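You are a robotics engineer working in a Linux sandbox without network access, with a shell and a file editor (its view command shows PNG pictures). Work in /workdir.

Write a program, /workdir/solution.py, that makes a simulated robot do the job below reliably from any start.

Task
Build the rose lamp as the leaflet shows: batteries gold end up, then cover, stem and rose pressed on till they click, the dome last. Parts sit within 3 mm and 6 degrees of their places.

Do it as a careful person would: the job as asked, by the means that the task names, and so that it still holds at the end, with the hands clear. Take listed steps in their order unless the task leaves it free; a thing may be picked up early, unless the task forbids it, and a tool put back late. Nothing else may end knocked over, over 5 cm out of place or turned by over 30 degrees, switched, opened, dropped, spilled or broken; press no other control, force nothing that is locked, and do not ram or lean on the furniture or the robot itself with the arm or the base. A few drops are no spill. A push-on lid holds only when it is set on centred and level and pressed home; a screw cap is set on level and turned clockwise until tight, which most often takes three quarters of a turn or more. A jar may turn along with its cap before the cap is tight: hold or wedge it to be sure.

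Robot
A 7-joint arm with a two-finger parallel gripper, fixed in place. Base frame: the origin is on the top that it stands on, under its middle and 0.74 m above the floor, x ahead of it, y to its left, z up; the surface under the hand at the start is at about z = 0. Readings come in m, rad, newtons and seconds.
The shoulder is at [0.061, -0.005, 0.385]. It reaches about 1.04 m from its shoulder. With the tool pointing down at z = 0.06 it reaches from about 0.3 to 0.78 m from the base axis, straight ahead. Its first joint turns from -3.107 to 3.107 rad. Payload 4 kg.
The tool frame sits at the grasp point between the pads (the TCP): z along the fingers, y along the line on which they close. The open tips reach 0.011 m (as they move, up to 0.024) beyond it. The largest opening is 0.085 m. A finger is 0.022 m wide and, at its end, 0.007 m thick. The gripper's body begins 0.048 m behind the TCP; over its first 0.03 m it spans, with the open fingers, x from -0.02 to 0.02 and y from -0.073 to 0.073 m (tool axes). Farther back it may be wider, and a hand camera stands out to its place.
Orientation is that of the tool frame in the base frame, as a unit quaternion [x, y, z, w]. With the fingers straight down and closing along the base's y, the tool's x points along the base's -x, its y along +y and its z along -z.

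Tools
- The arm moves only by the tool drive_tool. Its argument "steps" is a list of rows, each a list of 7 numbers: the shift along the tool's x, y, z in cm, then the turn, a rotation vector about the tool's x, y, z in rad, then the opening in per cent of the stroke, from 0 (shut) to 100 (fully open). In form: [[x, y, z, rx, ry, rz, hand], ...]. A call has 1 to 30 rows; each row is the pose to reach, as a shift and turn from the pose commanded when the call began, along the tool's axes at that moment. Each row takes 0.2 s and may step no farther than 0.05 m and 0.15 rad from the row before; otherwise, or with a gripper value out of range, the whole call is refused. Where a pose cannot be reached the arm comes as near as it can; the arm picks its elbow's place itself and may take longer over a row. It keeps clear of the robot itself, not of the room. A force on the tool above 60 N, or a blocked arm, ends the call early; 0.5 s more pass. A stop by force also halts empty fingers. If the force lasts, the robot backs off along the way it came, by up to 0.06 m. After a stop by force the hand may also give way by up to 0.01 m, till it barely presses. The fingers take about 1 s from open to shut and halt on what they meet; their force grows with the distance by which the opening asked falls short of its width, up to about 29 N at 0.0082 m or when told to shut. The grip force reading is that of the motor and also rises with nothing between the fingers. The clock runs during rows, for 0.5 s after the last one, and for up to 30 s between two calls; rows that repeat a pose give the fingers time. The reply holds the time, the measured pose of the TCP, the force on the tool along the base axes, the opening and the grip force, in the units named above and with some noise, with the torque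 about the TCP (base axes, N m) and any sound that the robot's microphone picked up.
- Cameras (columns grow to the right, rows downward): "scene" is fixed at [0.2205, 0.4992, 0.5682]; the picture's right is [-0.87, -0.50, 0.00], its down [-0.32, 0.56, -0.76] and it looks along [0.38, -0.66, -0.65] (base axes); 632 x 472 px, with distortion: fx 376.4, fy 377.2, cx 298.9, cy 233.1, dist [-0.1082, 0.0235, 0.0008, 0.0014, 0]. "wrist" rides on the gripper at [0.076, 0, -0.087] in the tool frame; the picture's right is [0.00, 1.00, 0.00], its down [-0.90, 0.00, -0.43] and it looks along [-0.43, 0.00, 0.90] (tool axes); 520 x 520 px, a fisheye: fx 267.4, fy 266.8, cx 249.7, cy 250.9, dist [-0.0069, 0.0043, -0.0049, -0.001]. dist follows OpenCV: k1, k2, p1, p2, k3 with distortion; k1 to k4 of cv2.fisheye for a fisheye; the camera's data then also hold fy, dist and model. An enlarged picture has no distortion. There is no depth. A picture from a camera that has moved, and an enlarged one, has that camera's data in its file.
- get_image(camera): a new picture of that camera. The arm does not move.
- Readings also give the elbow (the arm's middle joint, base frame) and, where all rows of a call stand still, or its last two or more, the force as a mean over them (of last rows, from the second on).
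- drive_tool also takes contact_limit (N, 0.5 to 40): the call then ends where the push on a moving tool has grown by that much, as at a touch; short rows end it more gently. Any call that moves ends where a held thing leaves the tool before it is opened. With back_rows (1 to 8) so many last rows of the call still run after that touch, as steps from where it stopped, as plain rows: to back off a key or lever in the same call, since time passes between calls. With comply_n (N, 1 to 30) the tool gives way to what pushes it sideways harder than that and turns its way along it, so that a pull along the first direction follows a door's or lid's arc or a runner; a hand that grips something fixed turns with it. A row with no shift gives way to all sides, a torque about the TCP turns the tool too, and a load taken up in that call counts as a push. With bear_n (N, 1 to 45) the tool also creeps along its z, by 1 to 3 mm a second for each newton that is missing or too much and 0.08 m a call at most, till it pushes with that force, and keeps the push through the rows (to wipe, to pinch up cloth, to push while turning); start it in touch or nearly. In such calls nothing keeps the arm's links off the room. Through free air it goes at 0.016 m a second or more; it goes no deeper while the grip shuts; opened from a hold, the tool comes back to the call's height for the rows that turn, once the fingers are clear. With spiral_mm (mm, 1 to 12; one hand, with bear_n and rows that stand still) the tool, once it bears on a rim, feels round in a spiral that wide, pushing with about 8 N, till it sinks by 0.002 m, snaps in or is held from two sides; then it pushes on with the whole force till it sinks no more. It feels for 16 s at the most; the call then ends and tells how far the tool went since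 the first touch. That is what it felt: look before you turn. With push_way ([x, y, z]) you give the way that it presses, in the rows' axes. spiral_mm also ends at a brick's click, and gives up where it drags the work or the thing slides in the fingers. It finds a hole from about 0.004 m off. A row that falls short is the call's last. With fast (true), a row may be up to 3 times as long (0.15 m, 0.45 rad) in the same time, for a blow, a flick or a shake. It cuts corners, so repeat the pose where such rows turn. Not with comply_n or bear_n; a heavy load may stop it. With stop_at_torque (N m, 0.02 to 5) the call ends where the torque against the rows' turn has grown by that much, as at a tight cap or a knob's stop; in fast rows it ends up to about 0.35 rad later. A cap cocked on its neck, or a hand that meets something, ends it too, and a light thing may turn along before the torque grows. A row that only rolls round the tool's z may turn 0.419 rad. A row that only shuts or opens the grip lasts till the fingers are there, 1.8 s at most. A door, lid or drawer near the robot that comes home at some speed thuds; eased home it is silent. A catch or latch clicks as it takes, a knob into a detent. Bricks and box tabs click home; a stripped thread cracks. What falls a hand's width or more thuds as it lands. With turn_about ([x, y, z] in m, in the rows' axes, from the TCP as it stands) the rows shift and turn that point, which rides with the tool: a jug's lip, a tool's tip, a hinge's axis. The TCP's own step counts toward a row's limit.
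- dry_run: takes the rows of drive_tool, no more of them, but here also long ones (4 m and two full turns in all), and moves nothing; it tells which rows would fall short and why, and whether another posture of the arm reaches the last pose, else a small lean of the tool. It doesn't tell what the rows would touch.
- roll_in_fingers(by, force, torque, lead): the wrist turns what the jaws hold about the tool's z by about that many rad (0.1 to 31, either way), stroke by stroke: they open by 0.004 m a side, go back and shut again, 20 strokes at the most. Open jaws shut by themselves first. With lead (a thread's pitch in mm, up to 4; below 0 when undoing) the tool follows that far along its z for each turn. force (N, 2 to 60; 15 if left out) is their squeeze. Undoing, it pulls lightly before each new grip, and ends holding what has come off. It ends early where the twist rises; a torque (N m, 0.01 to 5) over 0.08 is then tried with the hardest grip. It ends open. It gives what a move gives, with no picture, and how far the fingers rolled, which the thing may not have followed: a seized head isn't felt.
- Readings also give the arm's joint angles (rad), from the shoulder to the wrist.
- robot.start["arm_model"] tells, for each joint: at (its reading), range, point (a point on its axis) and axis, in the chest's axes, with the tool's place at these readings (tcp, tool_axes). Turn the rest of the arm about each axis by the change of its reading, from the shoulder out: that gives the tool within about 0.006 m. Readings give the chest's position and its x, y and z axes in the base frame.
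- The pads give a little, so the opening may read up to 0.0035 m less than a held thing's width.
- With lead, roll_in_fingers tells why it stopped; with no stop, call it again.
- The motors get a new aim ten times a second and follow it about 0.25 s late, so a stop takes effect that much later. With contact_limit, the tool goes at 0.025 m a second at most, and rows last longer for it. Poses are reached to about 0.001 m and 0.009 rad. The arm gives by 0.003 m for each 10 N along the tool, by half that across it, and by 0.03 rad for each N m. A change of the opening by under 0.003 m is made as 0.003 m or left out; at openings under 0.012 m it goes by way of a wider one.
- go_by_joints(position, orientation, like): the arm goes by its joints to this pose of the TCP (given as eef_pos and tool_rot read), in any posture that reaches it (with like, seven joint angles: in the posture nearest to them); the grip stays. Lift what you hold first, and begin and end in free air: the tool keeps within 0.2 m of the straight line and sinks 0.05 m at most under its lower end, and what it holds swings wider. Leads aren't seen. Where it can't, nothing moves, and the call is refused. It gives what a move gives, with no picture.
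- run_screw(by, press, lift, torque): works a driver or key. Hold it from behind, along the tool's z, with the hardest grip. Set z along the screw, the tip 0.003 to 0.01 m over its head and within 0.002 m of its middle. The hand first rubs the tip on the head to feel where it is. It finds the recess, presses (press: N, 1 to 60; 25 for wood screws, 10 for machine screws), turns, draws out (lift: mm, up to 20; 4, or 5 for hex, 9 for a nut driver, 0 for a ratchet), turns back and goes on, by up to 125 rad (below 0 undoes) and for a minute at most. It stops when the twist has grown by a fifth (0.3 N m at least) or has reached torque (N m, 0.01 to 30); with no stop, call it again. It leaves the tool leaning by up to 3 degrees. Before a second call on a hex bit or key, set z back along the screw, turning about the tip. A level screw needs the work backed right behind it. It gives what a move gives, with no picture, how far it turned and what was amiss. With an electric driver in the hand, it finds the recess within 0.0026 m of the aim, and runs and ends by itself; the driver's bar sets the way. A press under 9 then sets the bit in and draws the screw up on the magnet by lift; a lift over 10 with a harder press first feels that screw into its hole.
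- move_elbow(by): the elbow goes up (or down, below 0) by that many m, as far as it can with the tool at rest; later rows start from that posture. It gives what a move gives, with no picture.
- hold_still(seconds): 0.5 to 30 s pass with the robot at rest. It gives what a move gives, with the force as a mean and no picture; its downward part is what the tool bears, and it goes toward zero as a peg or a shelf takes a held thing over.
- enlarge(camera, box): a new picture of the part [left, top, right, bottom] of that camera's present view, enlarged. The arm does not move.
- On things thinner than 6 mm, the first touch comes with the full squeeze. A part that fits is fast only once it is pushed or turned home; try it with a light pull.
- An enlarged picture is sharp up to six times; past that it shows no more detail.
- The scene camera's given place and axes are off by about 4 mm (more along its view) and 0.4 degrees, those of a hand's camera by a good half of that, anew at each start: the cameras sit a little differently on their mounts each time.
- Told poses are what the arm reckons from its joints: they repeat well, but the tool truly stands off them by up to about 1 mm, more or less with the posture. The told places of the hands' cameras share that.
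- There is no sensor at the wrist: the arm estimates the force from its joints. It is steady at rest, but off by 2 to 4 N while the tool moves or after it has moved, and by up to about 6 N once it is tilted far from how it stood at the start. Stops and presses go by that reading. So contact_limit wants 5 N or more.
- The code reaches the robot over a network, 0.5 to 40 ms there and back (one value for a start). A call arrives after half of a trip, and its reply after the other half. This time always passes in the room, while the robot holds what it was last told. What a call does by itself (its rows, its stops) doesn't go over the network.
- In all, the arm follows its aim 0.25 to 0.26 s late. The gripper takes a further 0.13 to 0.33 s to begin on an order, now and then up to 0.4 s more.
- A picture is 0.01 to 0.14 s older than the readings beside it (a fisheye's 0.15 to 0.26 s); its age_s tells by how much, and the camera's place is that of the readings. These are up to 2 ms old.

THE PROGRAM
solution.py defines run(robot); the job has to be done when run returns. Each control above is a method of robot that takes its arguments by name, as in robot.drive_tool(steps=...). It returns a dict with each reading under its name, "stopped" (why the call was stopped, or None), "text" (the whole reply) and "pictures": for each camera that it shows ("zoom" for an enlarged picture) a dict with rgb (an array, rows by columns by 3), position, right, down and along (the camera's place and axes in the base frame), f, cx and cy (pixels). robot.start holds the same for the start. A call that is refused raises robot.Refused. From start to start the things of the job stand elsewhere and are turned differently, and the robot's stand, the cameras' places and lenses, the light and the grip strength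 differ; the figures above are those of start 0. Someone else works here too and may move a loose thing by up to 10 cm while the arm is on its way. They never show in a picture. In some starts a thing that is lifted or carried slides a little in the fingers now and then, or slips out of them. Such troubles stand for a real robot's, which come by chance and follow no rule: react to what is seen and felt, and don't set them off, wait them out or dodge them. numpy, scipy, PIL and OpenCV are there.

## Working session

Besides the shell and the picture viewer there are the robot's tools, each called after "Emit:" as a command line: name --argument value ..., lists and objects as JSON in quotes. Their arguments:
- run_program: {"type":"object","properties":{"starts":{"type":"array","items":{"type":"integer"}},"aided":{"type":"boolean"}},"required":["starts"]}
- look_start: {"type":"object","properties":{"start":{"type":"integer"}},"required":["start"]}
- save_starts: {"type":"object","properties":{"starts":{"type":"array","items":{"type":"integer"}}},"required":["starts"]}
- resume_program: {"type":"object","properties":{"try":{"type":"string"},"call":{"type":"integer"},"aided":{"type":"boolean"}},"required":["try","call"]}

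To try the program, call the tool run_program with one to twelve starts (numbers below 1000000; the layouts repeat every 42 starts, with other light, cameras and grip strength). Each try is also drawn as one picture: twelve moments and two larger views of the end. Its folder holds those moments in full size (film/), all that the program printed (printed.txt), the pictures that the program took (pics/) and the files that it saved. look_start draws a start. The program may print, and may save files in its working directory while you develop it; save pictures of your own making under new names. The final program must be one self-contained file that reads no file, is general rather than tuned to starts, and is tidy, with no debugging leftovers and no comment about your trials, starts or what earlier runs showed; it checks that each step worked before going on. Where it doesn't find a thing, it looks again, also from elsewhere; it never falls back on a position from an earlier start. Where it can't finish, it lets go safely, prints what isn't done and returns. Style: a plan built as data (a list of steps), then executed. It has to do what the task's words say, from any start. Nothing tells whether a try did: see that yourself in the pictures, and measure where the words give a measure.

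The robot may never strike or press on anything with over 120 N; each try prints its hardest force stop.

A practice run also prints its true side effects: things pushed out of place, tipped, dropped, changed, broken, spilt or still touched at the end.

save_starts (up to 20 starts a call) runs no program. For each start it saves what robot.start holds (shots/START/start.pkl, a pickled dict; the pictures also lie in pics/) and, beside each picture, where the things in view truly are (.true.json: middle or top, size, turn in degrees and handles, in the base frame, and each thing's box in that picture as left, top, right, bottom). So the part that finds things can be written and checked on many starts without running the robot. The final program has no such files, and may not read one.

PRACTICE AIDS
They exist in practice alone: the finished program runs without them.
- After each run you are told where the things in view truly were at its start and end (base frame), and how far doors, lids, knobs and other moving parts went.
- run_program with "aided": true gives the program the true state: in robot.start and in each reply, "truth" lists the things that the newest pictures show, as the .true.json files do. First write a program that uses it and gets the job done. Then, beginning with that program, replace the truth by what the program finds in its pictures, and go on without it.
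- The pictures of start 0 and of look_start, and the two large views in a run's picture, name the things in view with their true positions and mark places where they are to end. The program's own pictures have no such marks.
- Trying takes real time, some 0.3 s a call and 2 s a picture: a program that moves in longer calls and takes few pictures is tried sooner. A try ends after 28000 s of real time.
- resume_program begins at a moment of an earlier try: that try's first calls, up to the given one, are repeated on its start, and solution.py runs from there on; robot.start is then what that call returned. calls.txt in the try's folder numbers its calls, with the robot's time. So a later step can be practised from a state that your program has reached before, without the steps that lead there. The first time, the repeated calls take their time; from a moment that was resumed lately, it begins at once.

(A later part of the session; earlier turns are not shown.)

```bash
cd /workdir && ls && cat build.sh && wc -l src/*.py solution.py && diff -r src tmp/src_046
```

```text
__pycache__
build.sh
dev
log.txt
pics
runs
sheet.py
shots
solution.py
src
start0
tab.py
tmp
#!/bin/bash
cd /workdir; cat src/*.py "$@" > solution.py; python3 -m py_compile solution.py
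   177 src/a_geom.py
   233 src/b_arm.py
   163 src/c_cam.py
   174 src/d_shape.py
   119 src/e_kit.py
   178 src/f_find.py
   205 src/g_room.py
   169 src/h_plan.py
   280 src/i_scout.py
   423 src/j_job.py
  2203 solution.py
  4324 total
diff -r src/h_plan.py tmp/src_046/h_plan.py
57,59c57,58
<             pitch, roll, down = (turned[:, 2] @ grasp.tool.R).T
<             # A level hand doesn't see the base under it: the fingers hide it, or the camera is right beside it.
<             blind = (np.abs(pitch) > 0.9) & (self.room.from_base(pose.p) < 0.05)
---
>             camera_up, roll, down = (turned[:, 2] @ grasp.tool.R).T
>             blind = (camera_up > 0.9) & (self.room.from_base(pose.p) < 0.05)  # the fingers would hide the base
```

```bash
cd /workdir && cat dev/hooks.py && cat dev/ok.py && ls -d tries/* 2>/dev/null | tail -5; ls
```

```text
# ---- development hooks
import time, traceback, pickle, os
np.set_printoptions(precision=1,suppress=True,linewidth=170)
NAMES={'base':'lamp base','dome':'lamp dome','cover':'battery cover','rose':'lamp rose','leaf':'leaf pick','battery':'battery','stem':'light stem'}
LOG=open('log.txt','w'); G={'truth':[],'n':0,'t0':time.time(),'pics':0}
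def log(*a): print('[%d p%d %.0f/%.0fs]'%(G['n'],G['pics'],G.get('t',0),time.time()-G['t0']),*a,file=LOG,flush=True)
def err(th):
    c=[t for t in G['truth'] if t['name']==NAMES[th.name]]
    if not c: return ''
    t=min(c,key=lambda t:np.linalg.norm(th.centre-t['centre']))
    return 'err%s tilt %.0f/%s yaw %.0f/%s'%(1000*(th.centre-t['centre']),np.degrees(angle_between(th.pose.axis,UP)),t['tilt'],np.degrees(th.pose.yaw if abs(th.pose.axis[2])>.7 else np.arctan2(*th.pose.axis[1::-1])),t['yaw'])
class Spy:
    def __init__(s,r): s.r=r; s.start=r.start; s.Refused=r.Refused; G['truth']=r.start.get('truth',[])
    def __getattr__(s,n):
        f=getattr(s.r,n)
        def g(**k):
            r=f(**k); G['n']+=1; G['t']=r.get('t',G.get('t'))
            if r.get('pictures'): G['pics']+=1
            if r.get('pictures') and 'truth' in r: G['truth']=r['truth']
            if 'elbow' in r and 'arm' in G:
                ch=G['arm'].chain; q=np.array(r['joint angles']); G['stray']=max(G.get('stray',0),ch.stray(q)*(G['n']>12)); R=G['room']
                if R.leaflet: G['gap']=min(G.get('gap',1),Solids(R.fixtures()[-1:]).gap(np.linspace(ch.elbow(q),ch.pose(q).p-ch.hand*ch.pose(q).axis,9)).min())
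            o={a:b for a,b in k.items() if a not in('steps','push_way')}
            if n=='drive_tool' and (o or r['stopped'] or r.get('heard')):
                if 'contact_limit' not in o or r['stopped'] or r.get('heard'):
                    log('     ',n,o,'p',1000*np.array(r['eef_pos']),'F',r['contact_force'],'op %.1f'%(1000*r['opening']),(r['stopped'] or '').split(':',1)[-1].split(';')[0].replace('the force on the tool changed by as much as was asked','touch'),r.get('heard') or '')
            return r
        return g
def hook(cls,name,after=None,before=None):
    f=getattr(cls,name)
    def g(self,*a,**k):
        b=before(self,*a,**k) if before else None
        r=f(self,*a,**k)
        if after: after(self,r,b,*a,**k)
        return r
    setattr(cls,name,g)
_fit=fit_outline
def fit_outline(shape,pose,views,*a,**k):
    p,s=_fit(shape,pose,views,*a,**k); G['share']=s; G['fit']=(pose,p); G.setdefault('fits',[]).append((G['pics'],[n for n in KIT if KIT[n].shape is shape],pose.p,pose.R,p.p,p.R,s,len(views),views[0].mount.copy())); return p,s
def st(s,room): return 'c%.1f lean %.0f roll %.0f ease %.2f op %.0f'%(s.cost,np.degrees(angle_between(s.tool.axis,-UP)),np.degrees(s.tool.R[2,1]),room.chain.ease(s.tool),1000*s.opening)
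def moved(): a,b=G['fit']; return 'share %.2f moved %s rot %s'%(G['share'],1000*(b.p-a.p),np.degrees(turn_of(b.R@a.R.T)))
hook(Scout,'measure',lambda s,r,b,th: log('  measure',th.name,r,'floor',th.floor,'share %.2f'%G.get('share',0),err(th),1000*s.eye.mount if th.name=='base' else ''))
hook(Scout,'find_missing',lambda s,r,b,v: log('  found',len(v),[t.name+str(np.round(1000*t.centre).astype(int)) for t in s.room.things if t not in b],'missing',[n for n in KIT if s.room.missing(n)]),lambda s,v:list(s.room.things))
hook(Scout,'place_board',lambda s,r,b,v: log('  board',len(v),moved()))
hook(Scout,'find_fixtures',lambda s,r,b: log('fixtures',1000*s.room.board.p,np.degrees(s.room.board.yaw),1000*(s.room.board.inv()@s.room.leaflet).p))
hook(Builder,'pick',lambda s,r,b,th,m: log('  picked: last look',moved(),'op %.1f'%(1000*s.arm.opening),'g',s.arm.now['grip_force']),lambda s,th,m: log('  pick',th.name,'w%.0f'%(1000*m.grasp.width),st(m.stance,s.room),'to',1000*m.end.p))
hook(Builder,'check_hold',lambda s,r,b: log('   hold share %.2f'%G['fits'][b[1]][6],'best %.2f'%max(f[6] for f in G['fits'][b[1]:]),'moved',1000*(s.room.grasp.tool.inv().p-b[0].p),'rot',np.degrees(turn_of(s.room.grasp.tool.inv().R@b[0].R.T)),err(s.room.held)),lambda s:(s.room.grasp.tool.inv(),len(G['fits'])))
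hook(Builder,'line_up',lambda s,r,b,step,tool: (G.update(tool=r),log('   base',moved(),err(s.room.base))))
hook(Builder,'insert',lambda s,r,b,step,x: log('  inserted',s.arm.clicked,'left',1000*(s.arm.pose.p-G['tool'].p),'F',s.arm.now['contact_force']),lambda s,step,x: log('  insert',st(x,s.room)))
hook(Builder,'drag',lambda s,r,b,th,a,e: log('  dragged',1000*(s.arm.pose.p-e.p)),lambda s,th,a,e: log('  drag',th.name,1000*a.p,1000*(e.p-a.p)))
hook(Builder,'put_down',None,lambda s,m: log('  put down',st(m.stance,s.room),1000*m.end.p,m.end.axis))
hook(Builder,'inspect',lambda s,r,b,step,th,c=2: log('  seated %.1f %.1f %.1f'%(1000*r[0],1000*r[1],np.degrees(r[2])),'shares %.2f %.2f'%(G['fits'][-2][6],G['fits'][-1][6]),err(th)))

hook(Builder,'perform',None,lambda s,step: log('STEP',step.title))
def true_of(th):
    c=[t for t in G['truth'] if t['name']==NAMES[th.name]]
    return min(c,key=lambda t:np.linalg.norm(th.centre-t['centre'])) if c else None
def side(s,r,b):
    th=s.room.held; t=true_of(th); T=s.arm.pose
    if t:
        d=1000*(np.array(t['centre'])-(T@s.first_hold).at([0,0,th.length/2]))@T.R; a=np.degrees(angle_between((T@s.first_hold).axis,UP))-t['tilt']
        if np.linalg.norm(d)>2.2 or abs(a)>2.5: log('   DRIFT',th.name,d,'%.0f'%a)
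    if SIDE and th.misses<3:
        v=View(s.arm.robot.start['pictures']['scene']); k=G['pics']; c=v.pixels(th.pose.p); h=50
        c=np.clip(c,h,v.size-1-h); s.arm.robot.enlarge(camera='scene',box=[int(x) for x in (*(c-h),*(c+h))])
        G.setdefault('side',[]).append(dict(k=k,name=th.name,tool=(T.p,T.R),hold=(s.first_hold.p,s.first_hold.R),truth=t,mount=s.eye.mount.copy(),op=s.arm.opening,w=s.room.grasp.width,things=[(x.name,x.pose.p,x.pose.R) for x in s.room.things if x is not th]))
SIDE=False
hook(Builder,'check_hold',side)
hook(Arm,'__init__',lambda s,r,b,robot: G.update(arm=s))
hook(Room,'__init__',lambda s,r,b,c: G.update(room=s))
import sys, builtins
def print(*a,**k):
    if 'file' not in k and sys.exc_info()[1]: log('TROUBLE',sys.exc_info()[1])
    if 'file' in k or not (str(a[0]).startswith('Done') or a[0] in G.setdefault('said',[])): builtins.print(*a,**k)
    if 'file' not in k: G.setdefault('said',[]).append(a[0])
_run=run
def run(robot):
    try: _run(Spy(robot))
    finally:
        log('end stray %.3f'%G.get('stray',0),'shelf %.3f'%G.get('gap',0)); pickle.dump(G.get('side'),open('side.pkl','wb')); pickle.dump(G.get('fits'),open('fits.pkl','wb'))
hook(Builder,'sound',lambda s,r,b,tool,a,d: (G.update(tool=r),log('   sounded %.1f'%(1000*(r.p-tool.p)[2]))))
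# strict check from the log: three snaps, true tilts of the seated parts
import re,glob,sys
for f in sorted(glob.glob(f'/workdir/runs/{sys.argv[1]}*/log.txt')):
    L=open(f).read(); out=[]
    for part in L.split(' STEP ')[1:]:
        m=re.findall(r'seated (\S+) (\S+) (\S+) shares[^\n]*tilt \d+/(\d+)',part)
        out.append((m[-1][3] if m else '?')+'*'*len(re.findall('snap',part)))
    tr=[x[:44] for x in re.findall(r'TROUBLE (.*)',L)]
    print(f.split('/')[-2],' '.join(out),'| %d put, %d drag, %d spiral'%(L.count('put down'),L.count('dragged'),L.count('spiral')),L.strip().split('\n')[-1].split(']')[0][1:],'|',len(tr),'troubles')
__pycache__
build.sh
dev
log.txt
pics
runs
sheet.py
shots
solution.py
src
start0
tab.py
tmp
```

```bash
cd /workdir && ./build.sh dev/hooks.py && cat src/h_plan.py
```

```text
# ---------------------------------------------------------------- choosing grasps

Grasp = namedtuple("Grasp", "tool width cost")  # the tool's pose in the part's axes
Stance = namedtuple("Stance", "cost tool opening")  # the tool's pose in the room, and how far the fingers may open
Move = namedtuple("Move", "cost grasp stance end")  # with the stance that comes next, and the part's pose at the end
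HOP = 0.04  # the hand comes down on a stance, and leaves it, from this height


@lru_cache(maxsize=None)
def grasps_of(name):
    """All the ways to hold a kind of part."""
    grasps = []
    for grip in KIT[name].grips:
        width, depth = grip.width / 1000, grip.depth / 1000
        if grip.turn is None:
            for share, aside, side in product((1, 0.5), (0, 0.005, -0.005), (1, -1)):
                R = np.column_stack([[0, side, 0], [0, 0, side], [1, 0, 0]])
                place = [share * depth - tip_reach(width), aside, width / 2]
                grasps.append(Grasp(Pose(place, R), width, 1.8 - 0.4 * share + 20 * abs(aside)))
            continue
        span, window = np.array(grip.span) / 1000, np.array(grip.window) / 1000
        for pitch in rad([pitch for pitch in range(-170, 181, 10) if grip.pitches[0] <= abs(pitch) <= grip.pitches[1]]):
            R = aim(0, pitch)
            tip = span.mean() * UP + 0.009 * R[:, 2]
            rise, side = PAD * abs(np.sin(pitch)), np.sign(pitch)
            tip[2] = np.clip(tip[2], window[0] + rise, max(window[0] + rise, window[1] - rise))
            if abs(np.sin(pitch)) > 0.49:
                tip[0] = side * min(side * tip[0], depth - PAD * abs(np.cos(pitch)))
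            x, _, z = ((np.linspace(*span, 40)[:, None] * UP - tip) @ R).T
            touch = np.mean((np.abs(x) < PAD) & (z < 0) & (z > -0.036)) * np.ptp(span)
            if touch > min(0.006, 1.5 * depth):
                tool = Pose([0, 0, 0], rot_z(rad(grip.turn))) @ Pose(tip - tip_reach(width) * R[:, 2], R)
                grasps.append(Grasp(tool, width, 0.002 / min(touch, 0.012) + 0.3 * max(0, 4.5 - grip.depth)))
    return grasps


class Planner:
    """Finds the grasp and the arm's stances to move one part from a pose to another.
    It may reckon without another part, and with some slack where the fingers could brush past things."""

    def __init__(self, room, thing, without=None, slack=0.0):
        self.room, self.thing, self.slack = room, thing, slack
        self.obstacles = Solids(room.solids(thing, without))
        self.reachable, self.best = {}, {}

    def options(self, grasp, pose):
        """The tool poses within reach that have this grasp on the part, each with a cost, cheapest first."""
        if (grasp, pose) not in self.reachable:
            if self.thing.name == "leaf":
                turns = turns_about_z(2)
            else:
                count = 24 if abs(pose.axis[2]) > 0.9 else 72
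                turns = rot_z(np.arctan2(pose.R[2, 1], pose.R[2, 0])) @ turns_about_z(count)
            turned = pose.R @ turns
            pitch, roll, down = (turned[:, 2] @ grasp.tool.R).T
            # A level hand doesn't see the base under it: the fingers hide it, or the camera is right beside it.
            blind = (np.abs(pitch) > 0.9) & (self.room.from_base(pose.p) < 0.05)
            options = []
            for k in np.flatnonzero((np.abs(roll) < 0.3) & (down < 0.02) & ~blind):
                tool = Pose(pose.p, turned[k]) @ grasp.tool
                ease = self.room.chain.ease(tool)
                if ease > 0.1:
                    lean = angle_between(tool.axis, -UP)
                    cost = lean ** 2 + 2 * abs(roll[k]) + 2 * max(0, 0.3 - ease) + 0.15 * max(0, 1 - ease)
                    options.append((cost, tool))
            self.reachable[grasp, pose] = sorted(options, key=lambda option: option[0])
        return self.reachable[grasp, pose]

    def stance(self, grasp, pose):
        """The best of the options that keeps clear of all else, or None."""
        if (grasp, pose) not in self.best:
            best = None
            for cost, tool in self.options(grasp, pose):
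                if best and cost >= best.cost:
                    break
                cost += self.room.strain(self.obstacles, tool.raised(HOP))
                if cost == np.inf or self.room.clearance(self.obstacles, tool, grasp.width) < -self.slack:
                    continue
                for spare, worry in ((0.016, 0.0), (0.007, 0.3)):
                    gap = min(self.room.clearance(self.obstacles, tool.raised(height), grasp.width + spare)
                              for height in (0.003, 0.02, HOP))
                    total = cost + worry + 1.5 * max(0, 1 - gap / 0.0045)
                    if gap > 0.001 - self.slack and (best is None or total < best.cost):
                        best = Stance(total, tool, grasp.width + spare)
                    if gap > 0.004:
                        break
            self.best[grasp, pose] = best
        return self.best[grasp, pose]

    def move(self, start, end, limit=np.inf):
        """The cheapest move between two poses of the part (from None: as it is held) that costs less than the limit."""
        grasps, poses = (grasps_of(self.thing.name), [start, end]) if start else ([self.room.grasp], [end])
        bounds = [(grasp.cost + sum(self.options(grasp, pose)[0][0] for pose in poses), grasp)
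                  for grasp in grasps if all(self.options(grasp, pose) for pose in poses)]
        best = None
        for bound, grasp in sorted(bounds, key=lambda pair: pair[0]):
            if bound < limit and all(self.stance(grasp, pose) for pose in poses):
                stances = [self.stance(grasp, pose) for pose in poses]
                cost = grasp.cost + sum(stance.cost for stance in stances)
                if cost < limit:
                    limit, best = cost, Move(cost, grasp, stances[0], end)
        return best

    def resting_poses(self):
        """Poses in which the part may be put down: on the free table or, for a leaf, back in the board."""
        room, thing = self.room, self.thing
        poses = [room.board @ slot for slot in room.slots if thing.name == "leaf"]
        others = [Solids(other.solids()) for other in room.things if other is not thing]
        poses = [pose for pose in poses if all(other.gap(pose.at(thing.points())).min() > 0.003 for other in others)]
        for spot, (tilt, foot, turn, steady) in product(room.free_spots(thing), thing.kind.rests):
            for yaw in np.arange(steady * (12 if tilt % 180 else 1)) * np.pi / 6:
                R = rot_z(yaw) @ rot_y(rad(tilt)) @ rot_z(rad(turn))
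                poses.append(Pose(spot + foot / 1000 * UP - R[:, 2] * [1, 1, 0] * thing.length / 2, R))
        return poses

    def next_move(self, seat):
        """Straight to the seat or, where there is none or that is too awkward, to a handy pose on the table."""
        start = None if self.thing is self.room.held else self.thing.pose
        if start and not any(self.stance(grasp, start) for grasp in grasps_of(self.thing.name)):
            return None
        best = seat and self.move(start, seat)
        limit = best.cost - 0.7 if best else np.inf
        if limit < 1.8:
            return best
        for rest in self.resting_poses():
            first = self.move(start, rest, limit)
            if first:
                second = seat and self.move(rest, seat, limit - first.cost)
                total = first.cost + (second.cost if second else 20 + 5 * angle_between(rest.axis, UP))
                if total < limit:
                    best, limit = first, total
        return best

    def ways_out(self):
        """Level shifts that take the part out into the open without running it into anything, the best first."""
        room, thing = self.room, self.thing
        points = thing.pose.at(thing.points())
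        flat = points * [1, 1, 0] + (thing.floor + 0.003) * UP
        under = flat.mean(axis=0, keepdims=True) - 0.004 * UP
        beside = Solids([s for s in room.solids(thing)[1:] if Solids([s]).gap(under)[0] > 0])
        least, ways = self.obstacles.gap(points).min() - 0.001, []
        for heading, length in product(np.arange(16) * np.pi / 8, (0.03, 0.06, 0.09)):
            shift = length * level(heading)
            free = all(self.obstacles.gap(points + share * shift).min() > least for share in np.linspace(0, 1, 10))
            if free and room.on_table(thing.centre + shift):
                rolls = np.linalg.norm(np.cross(thing.pose.axis, level(heading)))
                far = np.linalg.norm((thing.centre + shift - room.chain.shoulder)[:2])
                tried = sum(angle_between(shift, other) < 0.6 for other in room.drags)
                cost = (0.2 * length + 0.02 * rolls + 0.1 * abs(far - 0.52) + 0.03 * tried
                        - min(beside.gap(flat + shift).min(), 0.04))
                ways.append((cost, len(ways), shift))
        return [shift for _, _, shift in sorted(ways)]

    def drag(self):
        """The two tool poses between which the shut fingertips, resting on the part, draw it out, or None."""
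        room, thing = self.room, self.thing
        points = thing.pose.at(thing.points())
        top = points[np.linalg.norm((points - thing.middle)[:, :2], axis=1) < 0.013, 2].max()
        tools = []
        for lean, turn in product((0, 0.2, -0.2, 0.4, -0.4), np.arange(8) * np.pi / 4):
            R = rot_z(room.chain.inward(thing.middle)) @ rot_y(lean) @ aim(turn)
            tools.append(Pose(thing.middle * [1, 1, 0] + (top + PAD * abs(lean)) * UP - tip_reach(0) * R[:, 2], R))
        for shift, tool in product(self.ways_out(), tools):
            way = [tool.moved(share * shift + height * UP) for share in (0, 0.5, 1) for height in (0, HOP)]
            if all(room.chain.ease(pose) > 0.1 and room.clearance(self.obstacles, pose, 0.0) > 0 for pose in way):
                return tool, tool.moved(shift)
        return None
```

Emit:
run_program --starts '[324,156,171,172,173,178,195,198,304,329]' --aided true

```text
start 324: the program ran to its end; ended at 1240 s after 787 calls; force stops 0; side effects: none; picture: runs/048_start324/film.png
truly, at the start (base frame, m): lamp base middle [0.267, 0.191, 0.02], turned 26.0 degrees; battery middle [0.555, 0.476, 0.025], turned -101.0 degrees; battery middle [0.423, 0.429, 0.025], turned 73.0 degrees; battery middle [0.428, 0.343, 0.029], turned -135.0 degrees; leaf pick middle [0.605, 0.322, 0.042], turned -135.0 degrees; leaf pick middle [0.562, 0.279, 0.042], turned -135.0 degrees; lamp dome middle [0.369, 0.015, 0.072], turned -162.0 degrees; battery cover middle [0.58, 0.198, 0.037], turned -135.0 degrees; light stem middle [0.702, 0.357, 0.006], turned 112.0 degrees; lamp rose middle [0.62, 0.411, 0.02], turned 21.0 degrees; rose lamp leaflet middle [0.661, 0.039, 0.133], turned -135.0 degrees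; lamp parts board middle [0.541, 0.3, 0.009], turned -135.0 degrees
truly, at the end (base frame, m): lamp base middle [0.267, 0.191, 0.02], turned 26.0 degrees; leaf pick middle [0.302, 0.208, 0.058], turned -155.0 degrees; leaf pick middle [0.233, 0.174, 0.058], turned 26.0 degrees; lamp dome middle [0.268, 0.191, 0.099], turned -147.0 degrees; battery cover middle [0.267, 0.191, 0.053], turned -178.0 degrees; lamp rose middle [0.268, 0.191, 0.113], turned -109.0 degrees; lamp parts board middle [0.541, 0.3, 0.009], turned -135.0 degrees; rose lamp leaflet middle [0.661, 0.039, 0.133], turned -135.0 degrees
press the stem on: the part slipped out of the fingers

start 156: the program ran to its end; ended at 1100 s after 668 calls; force stops 0; side effects: none; picture: runs/048_start156/film.png
truly, at the start (base frame, m): lamp base middle [0.267, 0.191, 0.02], turned 26.0 degrees; battery middle [0.555, 0.476, 0.025], turned -101.0 degrees; battery middle [0.423, 0.429, 0.025], turned 73.0 degrees; battery middle [0.428, 0.343, 0.029], turned -135.0 degrees; leaf pick middle [0.605, 0.322, 0.042], turned -135.0 degrees; leaf pick middle [0.562, 0.279, 0.042], turned -135.0 degrees; lamp dome middle [0.369, 0.015, 0.072], turned -162.0 degrees; battery cover middle [0.58, 0.198, 0.037], turned -135.0 degrees; light stem middle [0.702, 0.357, 0.006], turned 112.0 degrees; lamp rose middle [0.619, 0.412, 0.02], turned 21.0 degrees; lamp parts board middle [0.541, 0.301, 0.009], turned -135.0 degrees
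truly, at the end (base frame, m): lamp base middle [0.267, 0.191, 0.02], turned 26.0 degrees; leaf pick middle [0.302, 0.208, 0.058], turned -155.0 degrees; leaf pick middle [0.233, 0.174, 0.058], turned 27.0 degrees; lamp dome middle [0.267, 0.191, 0.099], turned -135.0 degrees; battery cover middle [0.267, 0.191, 0.053], turned -170.0 degrees; lamp rose middle [0.267, 0.191, 0.113], turned -106.0 degrees; lamp parts board middle [0.541, 0.3, 0.009], turned -135.0 degrees; rose lamp leaflet middle [0.661, 0.039, 0.133], turned -135.0 degrees

start 171: the program ran to its end; ended at 1053 s after 631 calls; force stops 0; side effects: none; picture: runs/048_start171/film.png
truly, at the start (base frame, m): lamp base middle [0.463, 0.155, 0.02], turned -140.0 degrees; battery middle [0.57, 0.433, 0.025], turned 169.0 degrees; battery middle [0.482, 0.438, 0.025], turned -138.0 degrees; battery middle [0.72, 0.371, 0.025], turned 76.0 degrees; leaf pick middle [0.711, 0.286, 0.042], turned -135.0 degrees; leaf pick middle [0.668, 0.244, 0.042], turned -135.0 degrees; lamp dome middle [0.342, -0.042, 0.072], turned -155.0 degrees; battery cover middle [0.686, 0.163, 0.037], turned -135.0 degrees; light stem middle [0.789, 0.316, 0.006], turned 127.0 degrees; lamp rose middle [0.626, 0.21, 0.038], turned 71.0 degrees; lamp parts board middle [0.647, 0.265, 0.009], turned -135.0 degrees; rose lamp leaflet middle [0.75, -0.01, 0.133], turned -135.0 degrees
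truly, at the end (base frame, m): lamp base middle [0.463, 0.155, 0.02], turned -141.0 degrees; leaf pick middle [0.434, 0.131, 0.058], turned 39.0 degrees; leaf pick middle [0.493, 0.179, 0.058], turned 40.0 degrees; lamp dome middle [0.464, 0.156, 0.099], turned -137.0 degrees; battery cover middle [0.463, 0.155, 0.053], turned 127.0 degrees; light stem middle [0.463, 0.155, 0.082], turned 126.0 degrees; lamp rose middle [0.464, 0.155, 0.113], turned 12.0 degrees; lamp parts board middle [0.647, 0.266, 0.009], turned -135.0 degrees; rose lamp leaflet middle [0.75, -0.01, 0.133], turned -135.0 degrees

start 172: the program ran to its end; ended at 1180 s after 726 calls; force stops 0; side effects: none; picture: runs/048_start172/film.png
truly, at the start (base frame, m): lamp base middle [0.348, -0.142, 0.02], turned -5.0 degrees; battery middle [0.593, -0.013, 0.025], turned 165.0 degrees; battery middle [0.644, -0.039, 0.025], turned -40.0 degrees; battery middle [0.707, -0.136, 0.025], turned -10.0 degrees; leaf pick middle [0.605, -0.3, 0.042], turned -180.0 degrees; leaf pick middle [0.545, -0.3, 0.042], turned 180.0 degrees; lamp dome middle [0.182, -0.286, 0.072], turned -164.0 degrees; battery cover middle [0.5, -0.37, 0.037], turned 180.0 degrees; light stem middle [0.675, -0.237, 0.006], turned 94.0 degrees; lamp rose middle [0.589, -0.375, 0.038], turned 135.0 degrees; lamp parts board middle [0.545, -0.27, 0.009], turned -180.0 degrees
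truly, at the end (base frame, m): lamp base middle [0.348, -0.142, 0.02], turned -5.0 degrees; leaf pick middle [0.387, -0.146, 0.058], turned -5.0 degrees; leaf pick middle [0.31, -0.139, 0.058], turned 175.0 degrees; lamp dome middle [0.349, -0.142, 0.099], turned -122.0 degrees; battery cover middle [0.348, -0.142, 0.053], turned -143.0 degrees; lamp rose middle [0.348, -0.143, 0.113], turned 42.0 degrees; lamp parts board middle [0.545, -0.27, 0.009], turned 180.0 degrees; rose lamp leaflet middle [0.45, -0.533, 0.133], turned -179.0 degrees
press the stem on: the stem is no longer where it was

start 173: the program ran to its end; ended at 1024 s after 636 calls; force stops 0; side effects: none; picture: runs/048_start173/film.png
truly, at the start (base frame, m): lamp base middle [0.342, -0.125, 0.02], turned 48.0 degrees; battery middle [0.776, -0.102, 0.025], turned -161.0 degrees; battery middle [0.704, -0.084, 0.025], turned 58.0 degrees; battery middle [0.628, -0.117, 0.025], turned -89.0 degrees; leaf pick middle [0.705, -0.3, 0.042], turned 180.0 degrees; leaf pick middle [0.645, -0.3, 0.042], turned 180.0 degrees; lamp dome middle [0.31, -0.339, 0.072], turned 177.0 degrees; battery cover middle [0.6, -0.37, 0.037], turned 180.0 degrees; light stem middle [0.6, -0.23, 0.029], turned 180.0 degrees; lamp rose middle [0.778, -0.323, 0.02], turned 17.0 degrees
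truly, at the end (base frame, m): lamp base middle [0.343, -0.125, 0.02], turned 48.0 degrees; leaf pick middle [0.368, -0.096, 0.058], turned 48.0 degrees; leaf pick middle [0.317, -0.153, 0.058], turned 48.0 degrees; lamp dome middle [0.343, -0.124, 0.099], turned -150.0 degrees; battery cover middle [0.343, -0.125, 0.053], turned -71.0 degrees; light stem middle [0.343, -0.125, 0.082], turned 131.0 degrees; lamp rose middle [0.343, -0.125, 0.113], turned -180.0 degrees; lamp parts board middle [0.645, -0.27, 0.009], turned -180.0 degrees

start 178: the program ran to its end; ended at 1412 s after 853 calls; force stops 0; side effects: none; picture: runs/048_start178/film.png
truly, at the start (base frame, m): lamp base middle [0.378, -0.044, 0.02], turned -19.0 degrees; battery middle [0.785, -0.035, 0.025], turned 120.0 degrees; battery middle [0.686, 0.046, 0.025], turned 3.0 degrees; battery middle [0.595, -0.06, 0.029], turned -180.0 degrees; leaf pick middle [0.705, -0.2, 0.042], turned -180.0 degrees; leaf pick middle [0.645, -0.2, 0.042], turned -180.0 degrees; lamp dome middle [0.311, -0.212, 0.072], turned -167.0 degrees; battery cover middle [0.6, -0.27, 0.037], turned -180.0 degrees; light stem middle [0.777, -0.255, 0.006], turned -153.0 degrees; lamp rose middle [0.801, -0.111, 0.02], turned 173.0 degrees; rose lamp leaflet middle [0.558, -0.427, 0.133], turned 180.0 degrees; lamp parts board middle [0.645, -0.17, 0.009], turned -180.0 degrees
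truly, at the end (base frame, m): lamp base middle [0.379, -0.044, 0.02], turned -19.0 degrees; leaf pick middle [0.342, -0.031, 0.058], turned 161.0 degrees; leaf pick middle [0.415, -0.057, 0.058], turned -19.0 degrees; lamp dome middle [0.379, -0.044, 0.099], turned -143.0 degrees; battery cover middle [0.379, -0.044, 0.053], turned 130.0 degrees; lamp rose middle [0.379, -0.044, 0.113], turned 2.0 degrees; lamp parts board middle [0.645, -0.17, 0.009], turned 180.0 degrees; rose lamp leaflet middle [0.558, -0.427, 0.133], turned 180.0 degrees
press the stem on: the part slipped out of the fingers
press the stem on: the stem does not sit right
press the stem on: a part is no longer where it was

start 195: the program ran to its end; ended at 1115 s after 669 calls; force stops 0; side effects: none; picture: runs/048_start195/film.png
truly, at the start (base frame, m): lamp base middle [0.317, 0.156, 0.02], turned -112.0 degrees; battery middle [0.55, 0.443, 0.025], turned 8.0 degrees; battery middle [0.454, 0.404, 0.025], turned -123.0 degrees; battery middle [0.624, 0.453, 0.025], turned 164.0 degrees; leaf pick middle [0.64, 0.286, 0.042], turned -135.0 degrees; leaf pick middle [0.598, 0.244, 0.042], turned -135.0 degrees; lamp dome middle [0.365, -0.032, 0.072], turned -57.0 degrees; battery cover middle [0.615, 0.163, 0.037], turned -135.0 degrees; light stem middle [0.387, 0.388, 0.006], turned 39.0 degrees; lamp rose middle [0.55, 0.218, 0.038], turned -137.0 degrees; rose lamp leaflet middle [0.716, 0.035, 0.133], turned -134.0 degrees; lamp parts board middle [0.576, 0.265, 0.009], turned -135.0 degrees
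truly, at the end (base frame, m): lamp base middle [0.317, 0.156, 0.02], turned -112.0 degrees; leaf pick middle [0.303, 0.12, 0.058], turned 68.0 degrees; leaf pick middle [0.332, 0.192, 0.058], turned -112.0 degrees; lamp dome middle [0.316, 0.156, 0.099], turned -6.0 degrees; battery cover middle [0.317, 0.156, 0.053], turned 171.0 degrees; lamp rose middle [0.317, 0.156, 0.113], turned -121.0 degrees; lamp parts board middle [0.576, 0.265, 0.009], turned -135.0 degrees; rose lamp leaflet middle [0.716, 0.035, 0.133], turned -134.0 degrees

start 198: the program ran to its end; ended at 1109 s after 679 calls; force stops 0; side effects: none; picture: runs/048_start198/film.png
truly, at the start (base frame, m): lamp base middle [0.267, 0.191, 0.02], turned 26.0 degrees; battery middle [0.555, 0.476, 0.025], turned -101.0 degrees; battery middle [0.423, 0.429, 0.025], turned 73.0 degrees; battery middle [0.428, 0.343, 0.029], turned -135.0 degrees; leaf pick middle [0.605, 0.322, 0.042], turned -135.0 degrees; leaf pick middle [0.562, 0.279, 0.042], turned -135.0 degrees; lamp dome middle [0.369, 0.015, 0.072], turned -162.0 degrees; battery cover middle [0.58, 0.198, 0.037], turned -135.0 degrees; light stem middle [0.702, 0.357, 0.006], turned 112.0 degrees; lamp rose middle [0.619, 0.412, 0.02], turned 21.0 degrees; rose lamp leaflet middle [0.661, 0.039, 0.133], turned -135.0 degrees
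truly, at the end (base frame, m): lamp base middle [0.267, 0.191, 0.02], turned 26.0 degrees; leaf pick middle [0.302, 0.208, 0.058], turned -154.0 degrees; leaf pick middle [0.233, 0.174, 0.058], turned 26.0 degrees; lamp dome middle [0.268, 0.191, 0.099], turned -135.0 degrees; battery cover middle [0.267, 0.191, 0.053], turned -173.0 degrees; light stem middle [0.267, 0.191, 0.082], turned 62.0 degrees; lamp rose middle [0.267, 0.191, 0.113], turned -117.0 degrees; lamp parts board middle [0.541, 0.3, 0.009], turned -135.0 degrees; rose lamp leaflet middle [0.661, 0.039, 0.133], turned -135.0 degrees

start 304: the program ran to its end; ended at 1060 s after 643 calls; force stops 0; side effects: none; picture: runs/048_start304/film.png
truly, at the start (base frame, m): lamp base middle [0.378, -0.044, 0.02], turned -19.0 degrees; battery middle [0.785, -0.035, 0.025], turned 120.0 degrees; battery middle [0.686, 0.046, 0.025], turned 3.0 degrees; battery middle [0.595, -0.06, 0.029], turned -180.0 degrees; leaf pick middle [0.705, -0.2, 0.042], turned -180.0 degrees; leaf pick middle [0.645, -0.2, 0.042], turned -180.0 degrees; lamp dome middle [0.311, -0.212, 0.072], turned -167.0 degrees; battery cover middle [0.6, -0.27, 0.037], turned -180.0 degrees; light stem middle [0.777, -0.255, 0.006], turned -153.0 degrees; lamp rose middle [0.801, -0.111, 0.02], turned 173.0 degrees; lamp parts board middle [0.645, -0.17, 0.009], turned -180.0 degrees; rose lamp leaflet middle [0.558, -0.427, 0.133], turned 180.0 degrees
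truly, at the end (base frame, m): lamp base middle [0.379, -0.043, 0.02], turned -20.0 degrees; leaf pick middle [0.343, -0.03, 0.058], turned 160.0 degrees; leaf pick middle [0.415, -0.056, 0.058], turned 161.0 degrees; lamp dome middle [0.379, -0.042, 0.099], turned -136.0 degrees; battery cover middle [0.379, -0.043, 0.053], turned -90.0 degrees; light stem middle [0.379, -0.043, 0.082], turned 77.0 degrees; lamp rose middle [0.38, -0.043, 0.113], turned -39.0 degrees; lamp parts board middle [0.645, -0.17, 0.009], turned -180.0 degrees; rose lamp leaflet middle [0.558, -0.427, 0.133], turned 180.0 degrees

start 329: the program ran to its end; ended at 1181 s after 718 calls; force stops 0; side effects: none; picture: runs/048_start329/film.png
truly, at the start (base frame, m): lamp base middle [0.315, -0.187, 0.02], turned -14.0 degrees; battery middle [0.653, -0.104, 0.025], turned -92.0 degrees; battery middle [0.551, 0.064, 0.025], turned -137.0 degrees; battery middle [0.495, -0.11, 0.029], turned -180.0 degrees; leaf pick middle [0.605, -0.25, 0.042], turned 180.0 degrees; leaf pick middle [0.545, -0.25, 0.042], turned -180.0 degrees; lamp dome middle [0.141, -0.248, 0.072], turned 117.0 degrees; battery cover middle [0.5, -0.32, 0.037], turned -180.0 degrees; light stem middle [0.653, -0.211, 0.006], turned 12.0 degrees; lamp rose middle [0.688, -0.292, 0.02], turned -80.0 degrees; lamp parts board middle [0.545, -0.22, 0.009], turned -180.0 degrees; rose lamp leaflet middle [0.445, -0.485, 0.133], turned 180.0 degrees
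truly, at the end (base frame, m): lamp base middle [0.314, -0.187, 0.02], turned -13.0 degrees; leaf pick middle [0.352, -0.196, 0.058], turned 167.0 degrees; leaf pick middle [0.277, -0.179, 0.058], turned 167.0 degrees; lamp dome middle [0.315, -0.187, 0.099], turned 164.0 degrees; battery cover middle [0.314, -0.187, 0.053], turned -123.0 degrees; light stem middle [0.314, -0.187, 0.082], turned 13.0 degrees; lamp rose middle [0.314, -0.187, 0.113], turned 133.0 degrees; lamp parts board middle [0.544, -0.22, 0.009], turned -180.0 degrees; rose lamp leaflet middle [0.445, -0.485, 0.133], turned 180.0 degrees
```

```bash
cd /workdir && python3 dev/ok.py 048 && grep -h "TROUBLE" runs/048*/log.txt; grep -n "STEP\|insert\|put down\|TROUBLE\|seated\|pick " runs/048_start178/log.txt | sed -n 1,80p
```

```text
048_start156 0 0 0 0* 1* 0 0 0* 0 | 1 put, 0 drag, 0 spiral 668 p145 1100/1042s | 0 troubles
048_start171 0 0 0 0* 1* 0 0 0* 0 | 1 put, 0 drag, 1 spiral 631 p143 1053/1024s | 0 troubles
048_start172 0 0 0 0* 2* 0 0 1* 0 | 1 put, 0 drag, 0 spiral 726 p162 1180/1083s | 1 troubles
048_start173 0 0 0 0* 0* 0 0 0* 0 | 0 put, 0 drag, 4 spiral 636 p143 1024/956s | 0 troubles
048_start178 0 0 0 0* 1* 0 0 0* 0 | 1 put, 0 drag, 3 spiral 853 p179 1412/1179s | 3 troubles
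048_start195 0 0 0 0* 1* 0 0 0* 0 | 0 put, 0 drag, 2 spiral 669 p145 1115/1057s | 0 troubles
048_start198 0 0 0 0* 0* 0 0 0* 0 | 1 put, 0 drag, 0 spiral 679 p145 1109/1025s | 0 troubles
048_start304 0 0 0 0* 1* 0 0 1* 0 | 0 put, 0 drag, 1 spiral 643 p138 1060/984s | 0 troubles
048_start324 0 0 0 0* 1* 0 0 0* 0 | 1 put, 0 drag, 0 spiral 787 p165 1240/1112s | 2 troubles
048_start329 0 0 0 0* 1* 0 0 1* 0 | 1 put, 0 drag, 1 spiral 718 p158 1181/1106s | 0 troubles
[335 p78 559/639s] TROUBLE the stem is no longer where it was
[366 p77 590/606s] TROUBLE the part slipped out of the fingers
[394 p85 629/636s] TROUBLE the stem does not sit right
[438 p96 697/682s] TROUBLE a part is no longer where it was
[372 p80 614/680s] TROUBLE the part slipped out of the fingers
[422 p90 691/727s] TROUBLE the part slipped out of the fingers
1:[0 p0 0/0s] STEP put battery 1 in, gold end up
7:[62 p13 120/193s]   pick battery w14 c0.1 lean 10 roll -0 ease 0.83 op 30 to [383.6 -27.5   6. ]
9:[72 p14 138/202s]   insert c0.2 lean 10 roll -0 ease 0.29 op 30
16:[89 p18 163/222s]   inserted False left [-0.   0.3  2.3] F [-2.1, 1.0, 7.6]
17:[99 p21 176/235s]   seated 0.6 0.1 1.1 shares 0.42 0.17 err[-0.4 -0.8  0.3] tilt 1/0 yaw -19/-171.0
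18:[99 p21 176/235s] STEP put battery 2 in, gold end up
21:[114 p26 199/266s]   pick battery w14 c0.2 lean 20 roll 0 ease 0.80 op 30 to [360.4 -47.    6. ]
23:[125 p27 218/274s]   insert c0.2 lean 20 roll -0 ease 0.50 op 30
29:[142 p31 246/299s]   inserted False left [ 0.4 -0.4  0.4] F [0.1, -1.2, 6.3]
30:[154 p34 261/314s]   seated 0.4 1.7 0.6 shares 0.40 0.22 err[-0.6  0.3  1.9] tilt 1/0 yaw -19/-91.0
31:[154 p34 261/314s] STEP put battery 3 in, gold end up
36:[180 p42 310/367s]   pick battery w14 c0.1 lean 10 roll 0 ease 0.61 op 30 to [388.9 -57.2   6. ]
38:[190 p43 328/374s]   insert c0.2 lean 10 roll 0 ease 0.25 op 30
44:[211 p47 361/400s]   inserted False left [ 0.1 -0.1  0.4] F [2.2, -0.1, 8.6]
45:[225 p50 379/414s]   seated 0.5 0.1 0.3 shares 0.53 0.20 err[0.  0.2 0.3] tilt 0/0 yaw -19/-109.0
46:[225 p50 379/414s] STEP press the cover on
50:[247 p56 415/457s]   pick cover w60 c0.1 lean 10 roll -0 ease 0.83 op 76 to [377.7 -44.   34. ]
52:[258 p57 436/466s]   insert c0.2 lean 10 roll -0 ease 0.25 op 76
61:[284 p63 468/499s]   inserted True left [0.3 0.2 0.2] F [-2.7, -0.1, 15.6]
62:[297 p66 485/516s]   seated 0.3 0.3 2.0 shares 0.41 0.41 err[-0.7  0.2 -0.2] tilt 2/0 yaw -19/130.0
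63:[297 p66 485/516s] STEP press the stem on
67:[322 p72 531/567s]   pick stem w12 c1.1 lean 40 roll -0 ease 0.55 op 19 to [377.6 -43.6  60. ]
69:[342 p73 561/579s]   insert c0.8 lean 50 roll -0 ease 0.84 op 28
78:[366 p77 590/606s] TROUBLE the part slipped out of the fingers
79:[378 p80 606/618s]   seated inf inf inf shares 0.02 0.05 err[54.3 98.  75.7] tilt 1/91 yaw -19/-120.0
80:[394 p85 629/636s]   seated inf inf inf shares 0.05 0.05 err[56.8 94.4 77.2] tilt 2/91 yaw -19/-120.0
81:[394 p85 629/636s] TROUBLE the stem does not sit right
86:[438 p96 697/682s] TROUBLE a part is no longer where it was
91:[475 p106 753/743s]   pick stem w44 c1.7 lean 15 roll 0 ease 0.24 op 60 to [580.  58.   6.]
93:[490 p107 791/766s]   put down c0.1 lean 5 roll -0 ease 0.59 op 60 [580.  58.   6.] [0. 1. 0.]
99:[517 p113 844/801s]   pick stem w12 c0.8 lean 50 roll -0 ease 0.51 op 28 to [377.8 -43.3  60. ]
101:[534 p114 874/811s]   insert c0.5 lean 40 roll -0 ease 0.87 op 28
110:[553 p118 901/831s]   inserted True left [ 0.4  0.2 -0.6] F [-1.5, -1.9, 14.2]
111:[568 p121 920/841s]   seated 0.6 1.0 0.7 shares 0.29 0.31 err[ 0.1 -0.5  1. ] tilt 1/1 yaw -19/12.0
112:[568 p121 920/841s] STEP push leaf 1 into its slot
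116:[590 p127 959/878s]   pick leaf w2 c0.2 lean 20 roll 0 ease 0.74 op 18 to [341.8 -31.7  22. ]
118:[603 p128 981/886s]   insert c0.3 lean 20 roll -0 ease 0.27 op 18
128:[623 p132 1026/919s]   inserted False left [ 0.  -0.6  0.2] F [-0.2, 4.9, 9.7]
129:[633 p135 1039/931s]   seated 1.1 0.1 1.2 shares 0.86 0.87 err[-0.9 -0.5  0.1] tilt 1/0 yaw -19/161.0
130:[633 p135 1039/931s] STEP push leaf 2 into its slot
134:[653 p141 1075/961s]   pick leaf w2 c0.2 lean 20 roll 0 ease 0.66 op 18 to [412.3 -57.3  22. ]
136:[678 p142 1110/974s]   insert c0.2 lean 20 roll 0 ease 0.43 op 18
146:[710 p146 1168/1015s]   inserted False left [ 1.1  0.6 -0.1] F [2.1, 4.4, 10.8]
147:[724 p149 1185/1027s]   seated 0.5 0.1 0.7 shares 0.29 0.30 err[-1.  -0.5  0.1] tilt 1/0 yaw -19/-19.0
148:[724 p149 1185/1027s] STEP press the rose on
152:[746 p155 1224/1052s]   pick rose w43 c0.1 lean 10 roll -0 ease 0.38 op 59 to [377.9 -44.3  93. ]
154:[757 p156 1244/1059s]   insert c0.1 lean 10 roll -0 ease 0.44 op 59
162:[772 p160 1268/1078s]   inserted True left [0.5 0.5 0.1] F [1.0, 0.6, 12.6]
163:[783 p163 1281/1086s]   seated 0.8 0.8 0.6 shares 0.34 0.34 err[-0.2 -0.1  0.8] tilt 1/0 yaw -19/2.0
164:[783 p163 1281/1086s] STEP set the dome over it all
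168:[805 p169 1321/1114s]   pick dome w20 c0.1 lean 10 roll -0 ease 0.48 op 36 to [378.  -44.1  27. ]
170:[814 p170 1339/1121s]   insert c0.1 lean 10 roll -0 ease 0.47 op 36
178:[840 p176 1393/1168s]   inserted False left [ 0.5 -0.4 -1. ] F [0.0, 0.4, 3.5]
179:[852 p179 1409/1178s]   seated 0.9 -0.2 0.2 shares 0.47 0.70 err[-0.2  0.1 -0.7] tilt 0/0 yaw -0/-143.0
```

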